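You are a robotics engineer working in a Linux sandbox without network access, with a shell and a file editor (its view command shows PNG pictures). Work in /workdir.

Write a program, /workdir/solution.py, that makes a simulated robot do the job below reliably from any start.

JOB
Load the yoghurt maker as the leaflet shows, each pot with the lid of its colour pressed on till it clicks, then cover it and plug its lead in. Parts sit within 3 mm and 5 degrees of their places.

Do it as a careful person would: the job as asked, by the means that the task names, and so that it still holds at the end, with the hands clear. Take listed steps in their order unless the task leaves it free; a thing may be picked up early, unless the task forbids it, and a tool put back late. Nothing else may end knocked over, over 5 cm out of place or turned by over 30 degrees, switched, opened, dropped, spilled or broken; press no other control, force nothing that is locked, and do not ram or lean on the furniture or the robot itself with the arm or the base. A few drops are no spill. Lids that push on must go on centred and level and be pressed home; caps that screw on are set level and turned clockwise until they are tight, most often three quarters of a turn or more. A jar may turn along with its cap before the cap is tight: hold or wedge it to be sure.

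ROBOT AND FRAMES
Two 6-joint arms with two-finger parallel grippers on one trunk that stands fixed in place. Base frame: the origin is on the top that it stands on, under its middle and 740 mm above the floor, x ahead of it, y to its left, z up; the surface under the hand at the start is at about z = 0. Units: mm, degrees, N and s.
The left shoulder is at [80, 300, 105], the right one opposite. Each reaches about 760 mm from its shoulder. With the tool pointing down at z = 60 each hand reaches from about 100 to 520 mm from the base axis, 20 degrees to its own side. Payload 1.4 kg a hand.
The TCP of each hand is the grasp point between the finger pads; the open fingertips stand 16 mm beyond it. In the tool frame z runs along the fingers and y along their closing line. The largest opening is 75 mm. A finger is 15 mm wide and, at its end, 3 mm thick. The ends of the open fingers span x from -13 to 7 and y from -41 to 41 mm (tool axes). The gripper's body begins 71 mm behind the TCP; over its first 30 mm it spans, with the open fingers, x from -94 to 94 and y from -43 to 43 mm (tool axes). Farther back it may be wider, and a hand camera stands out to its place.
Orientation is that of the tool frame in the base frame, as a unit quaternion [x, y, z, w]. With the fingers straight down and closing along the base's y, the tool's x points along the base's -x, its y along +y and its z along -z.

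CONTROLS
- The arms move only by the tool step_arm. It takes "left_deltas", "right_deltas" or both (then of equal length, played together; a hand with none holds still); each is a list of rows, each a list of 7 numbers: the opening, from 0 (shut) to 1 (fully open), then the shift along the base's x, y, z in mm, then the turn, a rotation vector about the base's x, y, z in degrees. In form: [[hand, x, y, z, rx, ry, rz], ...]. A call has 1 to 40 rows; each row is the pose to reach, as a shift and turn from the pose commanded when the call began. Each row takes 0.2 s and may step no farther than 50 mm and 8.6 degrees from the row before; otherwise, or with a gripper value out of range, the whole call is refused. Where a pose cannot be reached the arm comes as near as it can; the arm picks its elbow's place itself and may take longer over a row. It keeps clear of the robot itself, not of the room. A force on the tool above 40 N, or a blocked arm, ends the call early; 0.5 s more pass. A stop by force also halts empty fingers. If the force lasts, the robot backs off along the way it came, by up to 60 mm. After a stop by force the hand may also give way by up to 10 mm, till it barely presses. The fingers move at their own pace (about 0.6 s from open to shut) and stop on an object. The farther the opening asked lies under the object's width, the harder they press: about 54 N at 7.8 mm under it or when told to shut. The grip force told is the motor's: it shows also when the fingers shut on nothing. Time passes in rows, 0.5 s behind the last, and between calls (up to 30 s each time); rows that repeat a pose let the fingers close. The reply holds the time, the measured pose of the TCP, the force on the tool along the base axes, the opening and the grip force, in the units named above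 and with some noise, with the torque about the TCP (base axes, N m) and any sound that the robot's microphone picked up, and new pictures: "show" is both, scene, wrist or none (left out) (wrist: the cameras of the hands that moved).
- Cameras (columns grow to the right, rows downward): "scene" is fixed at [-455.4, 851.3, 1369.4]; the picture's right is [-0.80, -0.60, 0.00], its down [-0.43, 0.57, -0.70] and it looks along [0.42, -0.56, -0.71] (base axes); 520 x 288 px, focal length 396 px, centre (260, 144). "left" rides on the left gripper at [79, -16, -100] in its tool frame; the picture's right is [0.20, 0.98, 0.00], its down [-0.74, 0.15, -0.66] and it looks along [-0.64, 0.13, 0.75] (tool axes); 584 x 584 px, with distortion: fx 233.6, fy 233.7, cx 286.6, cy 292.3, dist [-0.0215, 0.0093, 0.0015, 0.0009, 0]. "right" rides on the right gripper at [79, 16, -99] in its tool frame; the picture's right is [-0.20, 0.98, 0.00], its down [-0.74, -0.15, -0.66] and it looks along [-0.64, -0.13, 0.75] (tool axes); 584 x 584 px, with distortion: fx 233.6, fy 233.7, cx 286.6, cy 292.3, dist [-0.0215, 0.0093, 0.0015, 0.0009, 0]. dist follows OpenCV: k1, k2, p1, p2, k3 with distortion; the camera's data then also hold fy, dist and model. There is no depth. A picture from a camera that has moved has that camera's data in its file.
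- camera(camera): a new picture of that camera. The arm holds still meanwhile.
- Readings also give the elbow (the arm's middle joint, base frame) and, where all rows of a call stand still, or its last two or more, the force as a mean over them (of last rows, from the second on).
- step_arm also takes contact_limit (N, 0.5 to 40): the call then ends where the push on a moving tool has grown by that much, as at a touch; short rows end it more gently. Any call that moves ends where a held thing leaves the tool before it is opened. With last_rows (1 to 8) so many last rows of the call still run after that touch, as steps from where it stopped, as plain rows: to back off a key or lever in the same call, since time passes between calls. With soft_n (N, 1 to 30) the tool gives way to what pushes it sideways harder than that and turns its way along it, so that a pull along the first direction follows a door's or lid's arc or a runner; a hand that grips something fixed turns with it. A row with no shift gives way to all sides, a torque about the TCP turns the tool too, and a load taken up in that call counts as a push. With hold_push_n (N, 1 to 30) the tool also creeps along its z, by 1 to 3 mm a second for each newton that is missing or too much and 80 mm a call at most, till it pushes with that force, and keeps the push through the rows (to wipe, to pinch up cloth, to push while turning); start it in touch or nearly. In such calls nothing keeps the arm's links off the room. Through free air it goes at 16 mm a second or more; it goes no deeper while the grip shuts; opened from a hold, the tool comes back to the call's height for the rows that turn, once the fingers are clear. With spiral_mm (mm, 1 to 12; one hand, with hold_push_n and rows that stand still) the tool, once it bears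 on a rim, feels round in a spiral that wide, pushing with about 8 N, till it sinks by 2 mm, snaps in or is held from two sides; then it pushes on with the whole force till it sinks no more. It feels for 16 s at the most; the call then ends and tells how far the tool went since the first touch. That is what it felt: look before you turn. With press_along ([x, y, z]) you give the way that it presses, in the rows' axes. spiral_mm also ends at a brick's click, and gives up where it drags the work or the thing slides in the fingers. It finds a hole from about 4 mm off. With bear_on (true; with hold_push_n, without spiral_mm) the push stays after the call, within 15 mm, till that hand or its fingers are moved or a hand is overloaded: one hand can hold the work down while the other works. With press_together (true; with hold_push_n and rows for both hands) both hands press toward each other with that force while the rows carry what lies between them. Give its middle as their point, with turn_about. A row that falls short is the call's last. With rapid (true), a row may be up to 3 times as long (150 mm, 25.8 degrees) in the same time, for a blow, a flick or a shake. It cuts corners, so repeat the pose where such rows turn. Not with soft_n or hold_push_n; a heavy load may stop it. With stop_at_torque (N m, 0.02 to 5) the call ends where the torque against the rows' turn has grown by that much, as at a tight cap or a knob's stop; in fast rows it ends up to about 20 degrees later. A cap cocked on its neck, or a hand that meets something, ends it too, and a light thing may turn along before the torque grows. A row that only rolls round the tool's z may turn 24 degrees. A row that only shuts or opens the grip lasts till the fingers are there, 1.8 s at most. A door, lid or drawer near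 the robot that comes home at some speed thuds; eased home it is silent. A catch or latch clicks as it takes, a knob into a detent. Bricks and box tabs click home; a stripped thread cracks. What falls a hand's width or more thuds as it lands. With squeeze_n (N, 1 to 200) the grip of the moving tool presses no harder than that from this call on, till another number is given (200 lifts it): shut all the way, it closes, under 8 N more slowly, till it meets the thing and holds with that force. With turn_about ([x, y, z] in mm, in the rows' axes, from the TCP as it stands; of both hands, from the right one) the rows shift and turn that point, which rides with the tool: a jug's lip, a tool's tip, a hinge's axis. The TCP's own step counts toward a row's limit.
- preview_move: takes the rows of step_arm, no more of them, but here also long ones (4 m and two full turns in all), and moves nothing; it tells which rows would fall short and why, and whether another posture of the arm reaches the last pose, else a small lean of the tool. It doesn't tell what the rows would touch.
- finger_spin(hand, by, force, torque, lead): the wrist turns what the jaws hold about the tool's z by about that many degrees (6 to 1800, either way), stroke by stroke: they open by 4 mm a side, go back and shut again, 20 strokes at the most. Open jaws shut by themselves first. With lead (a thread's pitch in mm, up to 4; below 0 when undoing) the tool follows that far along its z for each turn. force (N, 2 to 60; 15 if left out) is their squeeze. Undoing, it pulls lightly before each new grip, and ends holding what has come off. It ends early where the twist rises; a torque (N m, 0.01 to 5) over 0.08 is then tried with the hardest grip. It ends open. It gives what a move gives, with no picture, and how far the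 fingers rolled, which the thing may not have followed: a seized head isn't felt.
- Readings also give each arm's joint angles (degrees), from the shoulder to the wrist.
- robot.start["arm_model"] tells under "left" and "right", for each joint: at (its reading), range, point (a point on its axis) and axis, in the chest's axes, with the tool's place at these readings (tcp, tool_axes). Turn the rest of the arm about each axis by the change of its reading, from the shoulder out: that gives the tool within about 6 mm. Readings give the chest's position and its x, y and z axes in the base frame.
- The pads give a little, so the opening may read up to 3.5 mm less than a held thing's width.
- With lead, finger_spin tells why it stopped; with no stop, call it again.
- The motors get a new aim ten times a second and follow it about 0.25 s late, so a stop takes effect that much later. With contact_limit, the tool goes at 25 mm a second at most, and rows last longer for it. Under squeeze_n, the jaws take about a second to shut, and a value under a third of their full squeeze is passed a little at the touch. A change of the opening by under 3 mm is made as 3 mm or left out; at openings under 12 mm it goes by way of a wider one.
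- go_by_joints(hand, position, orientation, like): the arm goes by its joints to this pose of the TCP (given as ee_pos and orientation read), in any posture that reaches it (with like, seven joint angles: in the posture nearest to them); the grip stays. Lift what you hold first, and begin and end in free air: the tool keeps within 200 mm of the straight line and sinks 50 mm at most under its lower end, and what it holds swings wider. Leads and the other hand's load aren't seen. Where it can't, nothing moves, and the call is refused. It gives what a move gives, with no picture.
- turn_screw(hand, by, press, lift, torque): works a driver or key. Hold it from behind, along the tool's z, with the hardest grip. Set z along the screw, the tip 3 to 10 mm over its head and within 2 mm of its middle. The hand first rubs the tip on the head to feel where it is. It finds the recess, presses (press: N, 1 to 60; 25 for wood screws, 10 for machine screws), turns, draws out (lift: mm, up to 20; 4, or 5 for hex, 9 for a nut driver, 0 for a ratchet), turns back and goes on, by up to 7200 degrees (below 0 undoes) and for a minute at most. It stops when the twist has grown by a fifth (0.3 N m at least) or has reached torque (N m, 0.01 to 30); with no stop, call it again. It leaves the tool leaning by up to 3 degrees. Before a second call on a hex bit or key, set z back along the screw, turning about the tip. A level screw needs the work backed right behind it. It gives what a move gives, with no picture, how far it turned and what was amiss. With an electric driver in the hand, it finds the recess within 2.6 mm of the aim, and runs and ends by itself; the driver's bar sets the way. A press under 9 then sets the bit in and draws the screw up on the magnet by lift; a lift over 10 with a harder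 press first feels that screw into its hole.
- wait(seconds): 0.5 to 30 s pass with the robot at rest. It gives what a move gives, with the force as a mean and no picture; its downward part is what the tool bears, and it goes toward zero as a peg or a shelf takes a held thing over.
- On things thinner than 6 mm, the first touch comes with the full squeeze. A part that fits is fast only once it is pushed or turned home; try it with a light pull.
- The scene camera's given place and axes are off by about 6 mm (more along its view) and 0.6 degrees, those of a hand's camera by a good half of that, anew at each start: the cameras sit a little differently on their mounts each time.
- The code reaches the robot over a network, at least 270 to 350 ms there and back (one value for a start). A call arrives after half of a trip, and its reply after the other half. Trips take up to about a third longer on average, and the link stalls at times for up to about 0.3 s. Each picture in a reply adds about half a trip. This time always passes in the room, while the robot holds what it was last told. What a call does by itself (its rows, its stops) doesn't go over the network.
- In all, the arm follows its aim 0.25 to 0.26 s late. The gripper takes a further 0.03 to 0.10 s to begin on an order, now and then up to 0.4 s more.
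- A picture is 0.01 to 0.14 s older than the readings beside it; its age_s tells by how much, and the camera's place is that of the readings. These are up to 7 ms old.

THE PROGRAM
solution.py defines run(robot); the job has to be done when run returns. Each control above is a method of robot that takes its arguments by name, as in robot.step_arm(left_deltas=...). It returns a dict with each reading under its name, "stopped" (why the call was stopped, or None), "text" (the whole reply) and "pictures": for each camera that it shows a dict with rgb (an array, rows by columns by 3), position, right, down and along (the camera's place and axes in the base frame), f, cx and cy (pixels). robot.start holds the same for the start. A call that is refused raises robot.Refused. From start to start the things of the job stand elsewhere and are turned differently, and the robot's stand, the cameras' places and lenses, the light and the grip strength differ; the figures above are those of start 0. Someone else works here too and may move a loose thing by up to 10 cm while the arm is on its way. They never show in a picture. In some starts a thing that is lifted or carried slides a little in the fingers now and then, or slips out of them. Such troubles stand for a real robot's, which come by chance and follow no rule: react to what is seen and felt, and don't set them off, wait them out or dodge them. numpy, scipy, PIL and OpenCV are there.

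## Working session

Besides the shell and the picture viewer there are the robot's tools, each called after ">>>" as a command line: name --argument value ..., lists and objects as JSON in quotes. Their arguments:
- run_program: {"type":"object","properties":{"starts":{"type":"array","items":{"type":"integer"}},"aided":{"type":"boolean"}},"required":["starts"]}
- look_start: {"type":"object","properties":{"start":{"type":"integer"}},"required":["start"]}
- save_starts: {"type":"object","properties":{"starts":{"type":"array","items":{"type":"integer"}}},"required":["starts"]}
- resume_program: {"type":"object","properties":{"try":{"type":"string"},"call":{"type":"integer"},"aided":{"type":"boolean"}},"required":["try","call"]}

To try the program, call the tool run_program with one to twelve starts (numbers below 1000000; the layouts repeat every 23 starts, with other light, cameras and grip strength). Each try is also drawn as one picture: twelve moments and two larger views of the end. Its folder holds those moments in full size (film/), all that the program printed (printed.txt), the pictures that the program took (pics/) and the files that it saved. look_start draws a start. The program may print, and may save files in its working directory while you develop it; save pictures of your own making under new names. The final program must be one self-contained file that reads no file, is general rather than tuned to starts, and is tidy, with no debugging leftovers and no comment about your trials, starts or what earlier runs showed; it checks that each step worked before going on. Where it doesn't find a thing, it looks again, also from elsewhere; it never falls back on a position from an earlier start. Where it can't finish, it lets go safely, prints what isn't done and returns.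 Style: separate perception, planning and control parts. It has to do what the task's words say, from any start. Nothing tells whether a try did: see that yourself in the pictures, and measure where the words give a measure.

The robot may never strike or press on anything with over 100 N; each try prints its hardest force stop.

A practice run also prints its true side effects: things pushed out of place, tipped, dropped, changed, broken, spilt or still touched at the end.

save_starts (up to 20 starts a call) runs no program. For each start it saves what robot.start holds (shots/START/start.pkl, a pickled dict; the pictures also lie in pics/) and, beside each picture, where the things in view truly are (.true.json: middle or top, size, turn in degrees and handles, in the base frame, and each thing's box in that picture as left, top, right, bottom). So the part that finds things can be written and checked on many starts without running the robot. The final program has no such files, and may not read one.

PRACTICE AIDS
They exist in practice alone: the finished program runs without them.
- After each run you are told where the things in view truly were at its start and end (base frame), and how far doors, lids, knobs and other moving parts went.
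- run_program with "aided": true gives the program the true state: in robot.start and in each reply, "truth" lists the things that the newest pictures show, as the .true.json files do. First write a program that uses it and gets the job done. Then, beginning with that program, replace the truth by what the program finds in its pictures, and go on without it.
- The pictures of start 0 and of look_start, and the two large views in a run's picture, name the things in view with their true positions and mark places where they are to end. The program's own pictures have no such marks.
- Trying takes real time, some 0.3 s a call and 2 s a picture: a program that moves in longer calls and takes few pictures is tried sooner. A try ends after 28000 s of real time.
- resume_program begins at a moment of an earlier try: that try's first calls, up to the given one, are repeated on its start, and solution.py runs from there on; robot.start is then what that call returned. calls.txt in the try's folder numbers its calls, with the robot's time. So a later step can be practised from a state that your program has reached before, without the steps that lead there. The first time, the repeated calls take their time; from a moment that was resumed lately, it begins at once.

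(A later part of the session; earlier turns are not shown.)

```bash
cd /workdir && cat src/60_room* src/65_plan*
```

```text
# =============================================================================
# Planning: the room that a hand needs
# =============================================================================

MAST = [(0, 0, 56, 62), (0, 0, 42, 900)]    # upright cylinders: x, y, radius, top
JOINT_MARGIN, LEAST_GAP = 4.0, 1.5


def hand_balls(arm, opening):
    """Balls (x, y, z, radius) in the tool frame that trace the fingers, the body, the wrist and the camera."""
    z = np.arange(16.0, -72, -8)
    far, near, thick = (np.interp(z, (-71, -57, -40, -27, -14, 1.6, 16), sizes) for sizes in (
        (-62, -56, -44, -36, -27, -16.6, -6.5), (11, 11, 10.4, 9.7, 9, 7.7, 6.5), (21.5, 21.5, 15, 10.5, 6, 4.4, 2.5)))
    fingers = [np.c_[x, side * (opening / 2 + y), z, 0 * z]
               for x in (far, (far + near) / 2, near) for y in (0 * z, thick) for side in (1, -1)]
    body = list(product((-94, -42, 11), (-43, 0, 43), (-71, -101), (0,)))
    camera = (*apply(arm.calibration.mount, (0, 0, -8)), 21)
    return np.vstack(fingers + [body, (-44, 0, -135, 35), (-44, 0, -175, 35), camera])


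def load_balls(load):
    """Points round the foot of a held thing, in the tool frame."""
    if load is None:
        return np.zeros((0, 4))
    return np.c_[apply(load.pose, rings((RADIUS[load.kind],), 0)), np.zeros(16)]


def gaps(poses, balls, solids):
    """For each upright cylinder, how near the balls come to it in these tool poses."""
    solids = np.array(solids, float)
    if not len(poses) or not len(balls):
        return np.full(len(solids), np.inf)
    points = np.vstack([apply(pose, balls[:, :3]) for pose in poses])[:, None]
    aside = np.hypot(points[..., 0] - solids[:, 0], points[..., 1] - solids[:, 1]) - solids[:, 2]
    above = points[..., 2] - solids[:, 3]
    distance = np.where((aside > 0) & (above > 0), np.hypot(aside, above), np.maximum(aside, above))
    return (distance - np.tile(balls[:, 3], len(poses))[:, None]).min(0)


def arm_rods(linkage, joints):
    """Rods (end, end, radius) round an arm's base plate, shoulder and upper arm, which the robot keeps hands out of."""
    shoulder = linkage.frames(joints)[0]
    return [(linkage.base + (0, -72, 15), linkage.base + (0, 72, 15), 42),
            (*apply(shoulder, [(0, -25, 0), (0, 25, 0)]), 30), (*apply(shoulder, [(0, 0, 0), (0, 0, linkage.UPPER)]), 40)]


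def rod_gap(points, sizes, start, end, radius):
    along = np.clip((points - start) @ (end - start) / length(end - start) ** 2, 0, 1)
    return (np.linalg.norm(points - start - np.outer(along, end - start), axis=1) - sizes).min() - radius


@dataclass
class Shaft:
    """The way up from a working pose to the height of travel."""
    pose: np.ndarray
    offsets: np.ndarray     # shifts of the pose, by growing height
    cost: float = 0.0

    def at(self, height):
        x, y = (np.interp(height, self.offsets[:, 2], self.offsets[:, axis]) for axis in (0, 1))
        return shift(x, y, height) @ self.pose

    @property
    def height(self):
        return self.offsets[-1, 2]

    @property
    def top(self):
        return self.at(self.height)

    def between(self, start, end):
        """Poses from one height to another."""
        return [self.at(height) for height in np.linspace(start, end, 2 + int(abs(end - start) / 20))]


def shaft_over(arm, pose, balls, ceiling, margin=JOINT_MARGIN):
    """Straight up till all balls are over the ceiling, but drawn in where the reach ends. None if there is no way."""
    rise = max(0.0, ceiling - (apply(pose, balls[:, :3])[:, 2] - balls[:, 3]).min())
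    inward = unit(bearing(arm.linkage.base - pose[:3, 3]))
    offsets, pull = [], 0.0
    for height in np.linspace(0, rise, 1 + math.ceil(rise / 12)):
        while arm.calibration.room(shift(*(height * UP + pull * inward)) @ pose) < margin:
            pull += 4
            if pull > 1.4 * height:
                return None
        offsets.append(height * UP + pull * inward)
    return Shaft(pose, np.array(offsets))


def stance(arm, swing, radius, z, tilt):
    """A pose that faces away from the arm's foot."""
    return hand_pose(arm.linkage.base + radius * unit(swing) + z * UP, swing, tilt)


def rest_pose(arm):
    return stance(arm, -60 * arm.linkage.side, 190, 175, 3)


class Space:
    """Finds free ways for one hand among the things of a scene, while the other arm rests."""

    def __init__(self, scene, arms):
        self.scene, self.arms = scene, arms
        self.shunned = []       # (arm, pose) pairs that have turned out not to work

    @property
    def ceiling(self):
        """The height over which hands and loads travel."""
        return max([118.0] + [solid[3] + 22 for solid in self.scene.solids()])

    def body_gap(self, arm, poses, balls):
        """How near the hand comes to either arm's foot, as the robot reckons it, and the arm to the mast."""
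        resting = [rod for other in self.arms if other is not arm
                   for rod in arm_rods(other.linkage, other.linkage.joints(rest_pose(other)))]
        found = [99.0]
        for pose in poses:
            wrist = apply(pose, -Linkage.TOOL) * [1, 1, 0]
            found.append(rod_gap(np.zeros((1, 3)), MAST[1][2], arm.linkage.base, wrist, 25))
            if min(apart(pose[:3, 3], one.linkage.base) for one in self.arms) < 250:
                joints = arm.calibration.joints(pose)
                points = apply(arm.linkage.forward(joints), balls[:, :3])
                found += [rod_gap(points, 0.6 * balls[:, 3], *rod) for rod in resting + arm_rods(arm.linkage, joints)]
        return min(found)

    def shuns(self, arm, pose):
        changes = (difference(pose, other) for one, other in self.shunned if one is arm)
        return any(length(change[:3]) < 15 and length(change[3:]) < 7 for change in changes)

    def best_shaft(self, arm, choices, opening, without=(), load=None, floor=0.0):
        """Of (cost, pose) choices, the shaft that costs least once tight spots count too; None if all are blocked."""
        hand, carried, ceiling = hand_balls(arm, opening), load_balls(load), self.ceiling
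        solids = self.scene.solids(without) + MAST + [(0, 0, 9999, floor)]
        best = None
        for cost, pose in sorted(choices, key=lambda choice: choice[0]):
            if best and cost >= best.cost:
                break
            shaft = None if self.shuns(arm, pose) else shaft_over(arm, pose, np.vstack([hand, carried]), ceiling)
            if shaft is None:
                continue
            poses = [shift(*offset) @ pose for offset in shaft.offsets]
            drawn_in = [pose for pose, offset in zip(poses, shaft.offsets) if offset[:2].any()]
            free = np.minimum(gaps(poses, hand, solids), gaps(drawn_in, carried, solids) - 4)
            body = self.body_gap(arm, poses, hand) if free.min() >= LEAST_GAP else 0.0
            if body >= LEAST_GAP:
                tightness = (np.maximum(1 - free / 12, 0) ** 2).sum() + 2 * max(0.0, 1 - body / 25) ** 2
                shaft.cost = (cost + 3 * tightness + length(shaft.offsets[-1, :2]) / 40
                              + max(0.0, 1 - arm.calibration.room(pose) / 20) * 2)
                best = min(best or shaft, shaft, key=lambda shaft: shaft.cost)
        return best

    def way_up(self, arm, balls):
        """From where the tool is to the height of travel."""
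        shaft = shaft_over(arm, arm.tool, balls, self.ceiling, min(1.0, arm.calibration.room(arm.tool)))
        return shaft.between(0, shaft.height) if shaft else line(arm.tool, raised(arm.tool, 80))

    def route(self, arm, end, opening, load=None):
        """Up, round the arm's foot where nothing is in the way, and on to a pose at the height of travel."""
        balls = np.vstack([hand_balls(arm, opening), load_balls(load)])
        base, up = arm.linkage.base, self.way_up(arm, balls)
        start, solids = up[-1], self.scene.solids() + MAST
        least_room = min(0.0, arm.calibration.room(start), arm.calibration.room(end)) - 2

        def free(poses):
            return np.r_[gaps(poses, balls, solids), self.body_gap(arm, poses, balls)]

        @cache
        def is_open(one, other, wanted):
            path = sweep(base, stops[one], stops[other])
            return (min(map(arm.calibration.room, path)) > least_room
                    and (free(path) > np.minimum(at_ends - 3, wanted)).all())

        at_ends, (stops, detours) = free([start, end]), self.detours(arm, start, end)
        for wanted, detour in product((10.0, 1.0), detours):
            legs = list(zip([0, *detour], [*detour, 1]))
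            if all(is_open(*leg, wanted) for leg in legs):
                return up + [pose for one, other in legs for pose in sweep(base, stops[one], stops[other])]
        raise Trouble(f"the {arm.name} hand finds no free way")

    @staticmethod
    def detours(arm, start, end):
        """Poses to pass through, beginning with start and end, and lists of their numbers to try in turn."""
        base, stops = arm.linkage.base, [start, end]
        swings, radii = zip(*((bearing(pose[:3, 3] - base), apart(pose[:3, 3], base)) for pose in stops))

        def numbered(poses):
            stops.extend(poses)
            return list(range(len(stops) - len(poses), len(stops)))

        def beside(pose, swing, radius):
            steps = [(other - radius) * unit(swing) for other in (min(*radii, 450), 300, 210)]
            return [shift(*step) @ pose for step in steps + [90 * unit(angle) for angle in (0, 50, -50)]]

        leaving, arriving = (numbered(beside(*one)) for one in zip((start, end), swings, radii))
        height, tilt = max(start[2, 3], end[2, 3]), (lean(start @ DOWN) + lean(end @ DOWN)) / 2
        middles = numbered([stance(arm, np.mean(swings), radius, height, tilt) for radius in (np.mean(radii), 300, 210)])
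        direct = [[]] if apart(start[:3, 3], end[:3, 3]) < 80 else []
        pairs = sorted(product(leaving, arriving), key=sum)
        return stops, (direct + [list(pair) for pair in zip(leaving[:3], arriving)] + [[middle] for middle in middles]
                       + [[one, *middle, other] for middle in [[]] + [[one] for one in middles] for one, other in pairs])

# =============================================================================
# Planning: grips and moves
# =============================================================================

@dataclass
class Grip:
    height: float       # over the thing's foot
    width: float
    approach: float     # the opening on the way to it
    release: float      # the opening that lets it go
    fitting_tilt: float  # the most that the hand may lean when it fits the thing into the maker


GRIPS = {"pot": Grip(39, 53.3, 75, 64, 35), "lid": Grip(12.5, 54.4, 75, 66, 45), "cover": Grip(77, 31, 60, 55, 45),
         "plug": Grip(10, 18.9, 45, 40, 5), "maker": Grip(36, 20.7, 40, 40, 10)}
TILTS = (15, 10, 20, 5, 25, 0, 30, 35, 40, 45, 50, 55, 60, 64, 68, 72, 76)
WEB = 36.0              # from the maker's middle to the wall between two wells
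PLUG_FORCE = 30.0


def grip_pose(kind, tilt):
    """The tool in the frame of a thing that it grips, heading along x. A level hand holds by its very tips."""
    level = max(0.0, tilt - 55) / 20
    return hand_pose((GRIPS[kind].height + 4 * level) * UP, 0, tilt) @ shift(0, 0, -9 - 4 * level)


def tilt_cost(tilt):
    return abs(tilt - 14) / 10


@dataclass
class Move:
    """What to do with a thing next: "fit" it into the maker, "stage" it nearer, or "drag" it into reach."""
    action: str
    arm: object
    thing: Thing
    pick: Shaft
    goal: np.ndarray
    cost: float


def cheapest(moves):
    return min(filter(None, moves), key=lambda move: move.cost, default=None)


class Planner(Space):
    """Chooses arms, grips and places."""

    def nearest_arm(self, place):
        return min(self.arms, key=lambda arm: apart(arm.linkage.base, place))

    def site(self, arm, place, grip, opening, **options):
        """The best shaft to a round thing's place, from any side."""
        outward, step = bearing(place - arm.linkage.base), 5 if apart(place, arm.linkage.base) < 160 else 15
        choices = [(abs(aside) / 45, standing(place, outward + aside) @ grip) for aside in range(-90, 91, step)]
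        return self.best_shaft(arm, choices, opening, **options)

    def drop_site(self, arm, load, place, without=()):
        """The best shaft down which a held thing, posed in the tool frame, gets to a place."""
        return self.site(arm, place, inverse(load.pose), GRIPS[load.kind].release, load=load, without=without)

    def carry(self, action, arm, thing, goal, original=None):
        """The best way for one arm to take a thing to a goal in one grip, or None."""
        best = None
        for tilt in TILTS:
            if action == "fit" and tilt > GRIPS[thing.kind].fitting_tilt or best and tilt_cost(tilt) >= best.cost:
                continue
            grip = grip_pose(thing.kind, tilt)
            pick = self.site(arm, thing.place, grip, GRIPS[thing.kind].approach, without=[original], floor=thing.place[2])
            drop = pick and self.drop_site(arm, replace(thing, pose=inverse(grip)), goal, [thing, original])
            if drop:
                best = cheapest([best, Move(action, arm, thing, pick, goal, tilt_cost(tilt) + pick.cost + drop.cost)])
        return best

    def spots(self, thing, arm):
        """Free places, the handiest for this arm and for the one at the maker first."""
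        fitter = self.nearest_arm(self.scene.maker.place)

        def cost(spot):
            ranges = [apart(spot, one.linkage.base) for one in (arm, fitter)]
            return (sum(max(0, 260 - far) * 3 + max(0, far - 330) for far in ranges)
                    + 3 * max(0.0, 170 - length(spot)) + 0.2 * apart(spot, thing.place))

        spread = []
        for spot in sorted(self.scene.free_spots(thing), key=cost):
            if len(spread) < 12 and all(apart(spot, other) > 40 for other in spread):
                spread.append(spot)
        return spread

    def staging(self, arm, thing, goal):
        """A move to a free place from which the thing can be fitted."""
        fitter = self.nearest_arm(self.scene.maker.place)
        if not self.carry("stage", arm, thing, thing.place):
            return None
        for spot in self.spots(thing, arm):
            move = self.carry("stage", arm, thing, spot)
            if move and self.carry("fit", fitter, replace(thing, pose=standing(spot)), goal, thing):
                return move
        return None

    def dragging(self, thing):
        """A move that draws a lid nearer under the shut fingertips, with the camera out to one side."""
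        arm = self.nearest_arm(thing.place)
        outward, far = bearing(thing.place - arm.linkage.base), apart(thing.place, arm.linkage.base)
        tip = thing.place + HEIGHT["lid"] * UP - 10 * unit(outward)
        choices = [(tilt / 10, hand_pose(tip, outward, tilt, roll) @ shift(0, 0, -20))
                   for tilt in (45, 52, 58, 64, 70) for roll in (90, -90)]
        pick = self.best_shaft(arm, choices, 0, without=[thing])
        if pick is None or far < 400:
            return None
        goal = thing.place - np.clip(far - 570, 50, 120) * unit(outward)
        path = line(pick.pose, shift(*(goal - thing.place)) @ pick.pose, 10)
        free = np.array([gaps([pose], hand_balls(arm, 0), self.scene.solids([thing])).min() > 5 for pose in path])
        share = np.cumprod(free).mean()
        return Move("drag", arm, thing, pick, thing.place + share * (goal - thing.place), pick.cost) if share > 0.25 else None

    def next_move(self, tasks):
        """The best move for any of several (thing, goal) pairs, and the pair's goal."""
        fitter = self.nearest_arm(self.scene.maker.place)
        tasks = sorted(tasks, key=lambda task: apart(task[0].place, fitter.linkage.base))
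        move = cheapest(self.carry("fit", fitter, thing, goal) for thing, goal in tasks)
        for thing, goal in tasks:
            move = move or cheapest(self.staging(arm, thing, goal) for arm in self.arms)
        return move or cheapest(self.dragging(thing) for thing, _ in tasks if thing.kind == "lid")

    def plugging(self, plug, maker, without=()):
        """The best grip for taking the plug to the socket of a maker in this pose and pushing it home, or None.

        The hand heads towards the lead, so that its camera looks down on the socket.
        """
        seat = maker @ PLUG_SEAT
        tail, anchor = apply(seat, (-70, 0, 0)), apply(plug.pose, (-450, 0, 0))
        if crosses_cylinder(anchor - maker[:3, 3], tail[None] - maker[:3, 3], RADIUS["maker"] + 10, 99).any():
            return None
        strain = (max(0.0, apart(tail, anchor) - 420) / 15 + (apart(seat[:3, 3], plug.place) / 120) ** 4
                  + (wrap(bearing(seat[:, 0]) - bearing(plug.pose[:, 0])) / 90) ** 2)
        moves = []
        for arm, tilt in product(self.arms, (0, 3, GRIPS["plug"].fitting_tilt)):
            grip = turn(2, 180) @ grip_pose("plug", tilt)
            joints = arm.calibration.joints(seat @ grip)
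            room = min(arm.linkage.room(joints + arm.linkage.give(joints, PLUG_FORCE * seat[:3, 0])),
                       *(arm.calibration.room(seat @ shift(*offset) @ grip) for offset in ((0, 0, 0), (-30, 0, 25))))
            pick = room > 1 and self.best_shaft(arm, [(0.0, plug.pose @ grip)], GRIPS["plug"].approach, without,
                                                floor=plug.place[2])
            if pick:
                cost = strain + pick.cost + tilt / 10 + 2 * max(0.0, 1 - room / 10)
                moves.append(Move("fit", arm, plug, pick, seat[:3, 3], cost))
        return cheapest(moves)

    def maker_turn(self, plug):
        """By how much to turn the maker for the plug to reach its socket; not at all if that will do."""
        options = [(move.cost + abs(angle) / 90 + 2 * bool(angle), angle) for angle in range(-180, 181, 5)
                   for move in [self.plugging(plug, self.scene.maker.pose @ turn(2, angle), self.scene.loose)] if move]
        if not options:
            raise Trouble("there is no way to get the plug into the socket")
        return min(options)[1]

    def stroke(self, angle):
        """A grip on a wall between two wells by which the empty maker can be turned that far."""
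        maker = self.scene.maker
        arm, choices = self.nearest_arm(maker.place), []
        for wall, side, tilt in product(range(0, 360, 60), (90, -90), (0, 5, 10)):
            grip = turn(2, wall) @ standing((WEB, 0, 0), side) @ grip_pose("maker", tilt)
            end = maker.pose @ turn(2, angle) @ grip
            if shaft_over(arm, end, hand_balls(arm, 40), self.ceiling):
                choices.append((tilt / 10 + 2 * max(0.0, 1 - arm.calibration.room(end) / 20), maker.pose @ grip))
        pick = self.best_shaft(arm, choices, GRIPS["maker"].approach, without=[maker])
        if pick is None:
            raise Trouble("there is no way to take hold of the maker")
        return Move("turn", arm, maker, pick, maker.place, pick.cost)

    def lookout(self, place, arm=None):
        """An arm, and a pose from which its camera has a near look at a place."""
        arm = arm or self.nearest_arm(place)
        radius = float(np.clip(apart(place, arm.linkage.base) - 70, 190, 560))
        tilt = np.interp(radius, (300, 560), (15, 48))
        return arm, stance(arm, bearing(place - arm.linkage.base), radius, self.ceiling + 60, tilt)
```

```bash
cd /workdir && cat src/70_control* src/75_handle*
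```

```text
# =============================================================================
# Control: moving soft arms precisely
# =============================================================================

def read_pose(reply, name):
    pose = shift(*reply[name + "_ee_pos"])
    pose[:3, :3] = Rotation.from_quat(reply[name + "_orientation"]).as_matrix()
    return pose


def stated_mount(reply, name):
    picture = reply["pictures"][name]
    camera = shift(*picture["position"])
    camera[:3, :3] = Rotation.from_matrix(np.transpose([picture[axis] for axis in ("right", "down", "along")])).as_matrix()
    return inverse(read_pose(reply, name)) @ camera


class Arm:
    """One arm. It is told true poses, and corrects what its soft joints leave over."""
    ROW_SHIFT, ROW_TURN, CALL_ROWS = 46.0, 8.0, 40
    TOUCH, BLOCKED = 5.0, 14.0

    def __init__(self, robot, name):
        self.robot, self.name = robot, name
        self.linkage = Linkage(name)
        self.calibration = Calibration(self.linkage)
        self.calibration.mount = stated_mount(robot.start, name)
        self.note(robot.start)
        self.aim, self.asked_opening = self.read, FULL_OPENING
        self.load = None        # the held thing, posed in the tool frame
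        self.snapped = False    # whether a snap was heard since this was last reset

    def note(self, reply):
        self.reply, self.read = reply, read_pose(reply, self.name)
        self.joints = self.linkage.joints(self.read)
        self.opening = reply[self.name + "_grip_width"]
        self.force = np.array(reply[self.name + "_ft_force"])

    @property
    def tool(self):
        return self.calibration.tool(self.joints)

    def view(self):
        """What the hand camera shows. Pictures lag, so each is taken in a call of its own, with the arm at rest."""
        if self.name not in self.reply.get("pictures", {}):
            self.send([self.aim], look=True)
        return View(self.reply["pictures"][self.name], self.calibration.mount, self.tool, self.opening)

    def as_read(self, pose):
        return self.linkage.forward(self.calibration.joints(pose))

    def row(self, start, end):
        return [self.asked_opening / FULL_OPENING, *map(float, difference(start, end))]

    def can_reach(self, pose):
        """Whether the robot would let the tool go straight to a true pose."""
        reply = self.robot.preview_move(**{self.name + "_deltas": [self.row(self.aim, self.as_read(pose))]})
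        return "fall short" not in reply["text"]

    def send(self, aims, look=False):
        """Play aims as rows."""
        poses = [self.aim]
        for aim in aims:
            poses += line(poses[-1], aim, self.ROW_SHIFT, self.ROW_TURN)
        for first in range(1, len(poses), self.CALL_ROWS):
            part = poses[first:first + self.CALL_ROWS]
            rows = [self.row(poses[first - 1], pose) for pose in part]
            self.note(self.robot.step_arm(**{self.name + "_deltas": rows}, show="wrist" if look else "none"))
            sounds = " ".join(row for row in self.reply["text"].splitlines() if row.startswith("heard"))
            self.snapped |= "snap" in sounds or "click" in sounds
            fell_short = re.search(rf"out of reach[^(]*\b{len(rows)}\b", self.reply["text"])
            self.aim = self.read if self.reply["stopped"] or fell_short else part[-1]
            if self.reply["stopped"]:
                raise Trouble(f"the {self.name} arm was stopped: {self.reply['stopped']}")

    def follow(self, path):
        """Move through true poses, leaving the joints' lag as it comes."""
        aims = [self.as_read(pose) for pose in path]
        self.send(aims + aims[-1:])
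        miss = difference(self.read, self.aim)
        if length(miss[:3]) > 24 or length(miss[3:]) > 6:
            self.aim = self.read
            self.send(aims[-1:] * 2)

    def nudge(self, pose):
        """Move straight to a true pose nearby, keeping up the lead that the aim has now."""
        change = difference(self.read, self.as_read(pose))
        if length(change[3:]) < 0.9:
            change[3:] = 0
        aim = moved(self.aim, change)
        self.send(line(self.aim, aim, 12) + [aim])

    def settle(self, pose, within=0.7, rise=4.0, tries=5):
        """Nudge the tool until the readings put it straight over or under the pose."""
        for _ in range(tries):
            miss = difference(self.tool, pose)
            if length(miss[:2]) < within and abs(miss[2]) < rise and length(miss[3:]) < 1.3:
                return
            self.nudge(raised(pose, -miss[2]) if abs(miss[2]) < rise else pose)
            if self.force[2] > self.BLOCKED + 6:
                raise Trouble(f"the {self.name} hand met something")

    def sink(self, shaft, beyond=0.0):
        """Feel down a shaft to its foot, or that much beyond. Returns the height at which the tool stopped."""
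        for _ in range(40):
            height = self.tool[2, 3] - shaft.pose[2, 3]
            if height < 0.8 - beyond or self.force[2] > (self.TOUCH if height < 6 else self.BLOCKED):
                break
            self.nudge(shaft.at(max(height - np.clip(height / 2, 2.5, 6), -beyond)))
        return self.tool[2, 3] - shaft.pose[2, 3]

    def lead(self):
        """How far the motors' aim is ahead of the joints."""
        return self.linkage.joints(self.aim) - self.joints

    def short_of(self, goal, way):
        return float((goal[:3, 3] - self.tool[:3, 3]) @ way)

    def bear(self, goal, way, force, lead):
        """Push along a way with a force beyond that of the given lead, keeping in line with the goal."""
        joints = self.calibration.joints(shift(*(-self.short_of(goal, way) * way)) @ goal)
        aim = self.linkage.forward(joints + lead + self.linkage.give(joints, force * way))
        self.send(line(self.aim, aim, 6) + [aim] * 2)

    def set_opening(self, opening):
        self.asked_opening = opening
        self.send([self.aim] * 3)

    def holds(self, kind):
        return self.asked_opening == 0 and abs(self.opening - GRIPS[kind].width) < 4


# =============================================================================
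# Control: handling things
# =============================================================================

class Handler:
    """Takes things and sets them down, checking each move by eye and by feel."""

    def __init__(self, arms, scene, planner):
        self.arms, self.scene, self.planner = arms, scene, planner
        self.way_back = None    # the shaft from which the held thing came

    def go(self, arm, end, then=()):
        opening = arm.opening if arm.load else arm.asked_opening
        arm.follow(self.planner.route(arm, end, opening, arm.load) + list(then))

    def park(self, arm):
        if apart(arm.tool[:3, 3], rest_pose(arm)[:3, 3]) > 30:
            self.go(arm, rest_pose(arm))

    def travel(self, arm, end, opening=None, then=()):
        """Go to a pose at the height of travel, with the other arm out of the way, and look."""
        for other in self.arms:
            if other is not arm:
                self.park(other)
        if opening is not None:
            arm.asked_opening = opening
        self.go(arm, end, then)
        return arm.view()

    def descend(self, arm, shaft, height, opening=None):
        return self.travel(arm, shaft.top, opening, shaft.between(shaft.height, min(height, shaft.height)))

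    def look_at(self, place, arm=None):
        view = self.travel(*self.planner.lookout(place, arm), FULL_OPENING)
        self.scene.take_in(view)
        return view

    def inspect(self, move):
        """Hover over a thing and measure it and its neighbours. False if it is not there."""
        view = self.travel(move.arm, move.pick.top, GRIPS[move.thing.kind].approach)
        self.scene.take_in(view)
        if move.thing in self.scene.loose and self.scene.confirm(view, move.thing, 8):
            return True
        self.scene.forget(move.thing)
        return False

    def vetted(self, arm, plan):
        """The best move that plan() gives, leaving out any that the robot would not let this hovering arm make."""
        while (move := plan()) and move.arm is arm and not arm.can_reach(move.pick.pose):
            self.planner.shunned.append((arm, move.pick.pose))
        return move

    def close_in(self, move, opening):
        """Come down near a thing and measure it again. Returns the shaft to it."""
        arm, thing, shaft = move.arm, move.thing, move.pick
        hold, top = inverse(thing.pose) @ shaft.pose, thing.place[2] + HEIGHT[thing.kind]
        near = max(top + 45 - shaft.pose[2, 3], top + 10 - (shaft.pose @ arm.calibration.mount)[2, 3])
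        if not self.scene.confirm(self.descend(arm, shaft, near, opening), thing, 5):
            raise Trouble(f"the {thing.name} is no longer where it was")
        shaft = replace(shaft, pose=thing.pose @ hold)
        arm.settle(shaft.at(top + 22 - shaft.pose[2, 3]), within=1.0)
        return shaft

    def grip(self, arm, shaft, kind):
        """Sink to the foot of a shaft and shut the fingers on what is there."""
        if arm.sink(shaft) > 6:
            raise Trouble(f"the fingers met something on their way to the {kind}")
        arm.set_opening(0)
        if not arm.holds(kind):
            raise Trouble(f"the fingers missed the {kind}")

    def pick_up(self, move, lift=60.0):
        arm, thing = move.arm, move.thing
        shaft = self.close_in(move, GRIPS[thing.kind].approach)
        self.grip(arm, shaft, thing.kind)
        arm.load, self.way_back = replace(thing, pose=pose_in_hand(arm.tool, thing)), shaft
        self.scene.lifted(thing)
        arm.nudge(shaft.at(20))
        arm.follow(shaft.between(30, min(lift, shaft.height)))
        self.check_load(arm)

    def check_load(self, arm):
        """Measure how the held thing sits in the fingers. Returns the picture, and the thing in the base frame."""
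        view = arm.view()
        if not arm.holds(arm.load.kind):
            raise Trouble(f"the {arm.load.name} has slipped out of the fingers")
        measure_load(view, arm.load)
        return view, replace(arm.load, pose=view.tool @ arm.load.pose)

    def let_go(self, arm, shaft):
        """Open the fingers, rise from the thing and look."""
        arm.set_opening(GRIPS[arm.load.kind].release)
        arm.load = None
        arm.nudge(raised(arm.tool, 22))
        arm.follow(shaft.between(35, max(35.0, min(65.0, shaft.height))))
        return arm.view()

    def set_down(self, arm, shaft):
        """Stand the held thing on the table at the foot of a shaft."""
        self.descend(arm, shaft, 30)
        self.check_load(arm)
        arm.settle(shaft.at(15), within=3.0)
        if arm.sink(shaft, beyond=20) > 15:
            raise Trouble(f"something is in the way of the {arm.load.name}")
        thing = replace(arm.load, pose=arm.tool @ arm.load.pose, error=4.0)
        thing.pose = standing(thing.place * [1, 1, 0], bearing(thing.pose[:, 0]))
        self.scene.loose.append(thing)
        self.let_go(arm, shaft)

    def stage(self, move):
        """Take a thing to a free place."""
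        arm = move.arm
        self.pick_up(move)
        shaft = self.planner.drop_site(arm, arm.load, move.goal)
        if shaft:
            self.travel(arm, shaft.top)
            self.scene.take_in(*self.check_load(arm))
        if not shaft or not self.scene.has_room(arm.load, move.goal):
            shaft = self.way_back
        self.set_down(arm, shaft)

    def drag(self, move):
        """Draw a lid over the table under the shut fingertips."""
        arm, lid = move.arm, move.thing
        shaft = self.close_in(move, 0)
        lag = arm.aim[2, 3] - arm.read[2, 3]
        for _ in range(16):
            arm.send([raised(arm.aim, -3)] * 2)
            if arm.tool[2, 3] < shaft.pose[2, 3] + 4 and lag - (arm.aim[2, 3] - arm.read[2, 3]) > 4:
                break
        way = (move.goal - lid.place) * [1, 1, 0]
        arm.send(line(arm.aim, shift(*way) @ arm.aim, 10))
        lid.pose, lid.error = shift(*(0.85 * way)) @ lid.pose, 12.0
        arm.follow(line(arm.tool, raised(arm.tool, 50)))
        self.look_at(lid.place, arm)

    def find_maker_again(self, arm, held=None, doubt=5.0):
        """Measure the maker from where the hand is; if it has been moved, look for it."""
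        if not self.scene.track_maker(arm.view(), held, doubt):
            raise Trouble("the maker is not where it was")

    def turn_maker(self, angle, home):
        """Turn the empty maker by one stroke, and bring it back towards its home place."""
        move = self.planner.stroke(angle)
        arm, maker = move.arm, move.thing
        self.travel(arm, move.pick.top, GRIPS["maker"].approach)
        self.find_maker_again(arm, doubt=8)
        shaft = self.planner.stroke(angle).pick
        hold = inverse(maker.pose) @ shaft.pose
        self.descend(arm, shaft, 45)
        self.find_maker_again(arm)
        shaft = replace(shaft, pose=maker.pose @ hold)
        arm.settle(shaft.at(25), within=1.0)
        self.grip(arm, shaft, "maker")
        hold, end = inverse(maker.pose) @ arm.tool, standing((*home[:2], maker.place[2]), bearing(maker.pose[:, 0]) + angle)
        for _ in range(2):
            arm.nudge(raised(maker.pose, 4) @ hold)
        for pose in line(maker.pose, end, 20, 12):
            arm.nudge(raised(pose, 4) @ hold)
        maker.pose = standing((*(arm.tool @ inverse(hold))[:2, 3], end[2, 3]), bearing((arm.tool @ inverse(hold))[:, 0]))
        arm.follow([maker.pose @ hold])
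        arm.set_opening(GRIPS["maker"].release)
        arm.follow(self.planner.way_up(arm, hand_balls(arm, arm.opening)))
        self.find_maker_again(arm, doubt=12)

    def bring(self, arm, seat, entry):
        """Carry the held thing to the entry height over its seat in the maker. Returns the shaft to the seat."""
        def plan():
            shaft = self.planner.drop_site(arm, arm.load, apply(self.scene.maker.pose, seat))
            if shaft is None:
                raise Trouble(f"there is no room to fit the {arm.load.name} in this grip")
            return shaft

        self.travel(arm, plan().top)
        self.find_maker_again(arm, self.check_load(arm)[1], doubt=8)
        shaft = plan()
        heading = bearing((shaft.pose @ arm.load.pose)[:, 0])
        self.descend(arm, shaft, entry + 12)
        for _ in range(3):
            self.find_maker_again(arm, self.check_load(arm)[1])
            shaft = replace(shaft, pose=standing(apply(self.scene.maker.pose, seat), heading) @ inverse(arm.load.pose))
            there = apart(arm.tool[:3, 3], shaft.at(entry)[:3, 3]) < 2.5 and arm.tool[2, 3] < shaft.pose[2, 3] + entry + 6
            arm.settle(shaft.at(entry))
            if there:
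                break
        return shaft

    def press_home(self, arm, shaft):
        """Press the held lid down till it snaps on, and ease off. False if it does not."""
        lead, arm.snapped = arm.lead(), False
        if arm.sink(shaft, beyond=10) < 7:
            for force in range(9, 36, 3):
                if not arm.snapped:
                    arm.bear(shaft.pose, -UP, force, lead)
        arm.bear(shaft.pose, -UP, 0, lead)
        return arm.snapped

    def offer_plug(self, arm):
        """Carry the held plug low to just before the socket. Returns the tool's pose for the seated plug."""
        def seated():
            return self.scene.maker.pose @ PLUG_SEAT @ inverse(arm.load.pose)

        def before(gap, height):
            return shift(*(gap * self.scene.maker.pose[:3, 0] + height * UP)) @ seated()

        arm.follow(sweep(arm.linkage.base, arm.tool, before(PLUG_NOSE + 22, 28), 15, 4))
        for height in (12, -4):
            if not self.scene.track_socket(*self.check_load(arm)):
                raise Trouble("the socket is not to be seen")
            arm.settle(before(PLUG_NOSE + 10, height), within=1.5)
        on_table = before(PLUG_NOSE + 10, -PLUG_SEAT[2, 3])
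        level = arm.sink(Shaft(on_table, np.zeros((1, 3))), beyond=10)
        self.scene.track_socket(*self.check_load(arm))
        return raised(seated(), float(np.clip(level, -8, 8)))

    def push_plug(self, arm, seated):
        """Feel for the socket's mouth, push the plug in till it snaps, and ease off. False if it does not."""
        way, side = -self.scene.maker.pose[:3, 0], self.scene.maker.pose[:3, 1]
        arm.snapped = False
        for aside, above in ((0, 0), (0, 3), (0, -3), (2.5, 0), (-2.5, 0), (2.5, 3), (-2.5, 3), (2.5, -3), (-2.5, -3)):
            goal = shift(*(aside * side + above * UP)) @ seated
            start = shift(*(-(PLUG_NOSE + 3) * way)) @ goal
            arm.nudge(start)
            arm.settle(start, within=0.6, rise=1.2)
            lead = arm.lead()
            for force in (1, 3, 6):
                arm.bear(goal, way, force, lead)
            if arm.short_of(goal, way) < PLUG_NOSE - 3:
                for force in range(9, 36, 3):
                    if not arm.snapped and arm.short_of(goal, way) > -10:
                        goal = raised(goal, float(np.clip(arm.force[2] / 6, -1, 1)))
                        arm.bear(goal, way, force, lead)
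            arm.bear(goal, way, 0, lead)
            if arm.snapped or arm.short_of(goal, way) < -5:
                break
        return arm.snapped

    def recover(self):
        """After trouble: rise clear, with the fingers open unless they still hold their load."""
        for arm in self.arms:
            if arm.load and not arm.holds(arm.load.kind):
                self.scene.hints.append(arm.tool[:3, 3] * [1, 1, 0])
                arm.load = None
            if not arm.load and arm.asked_opening == 0 and arm.opening > 3:
                arm.set_opening(min(FULL_OPENING, arm.opening + 14))
            if not arm.load or arm.load.kind != "plug":
                balls = np.vstack([hand_balls(arm, arm.opening), load_balls(arm.load)])
                arm.follow(self.planner.way_up(arm, balls))

    def put_back(self):
        """Return whatever is held to where it came from."""
        for arm in self.arms:
            if arm.load:
                self.set_down(arm, self.way_back)
```

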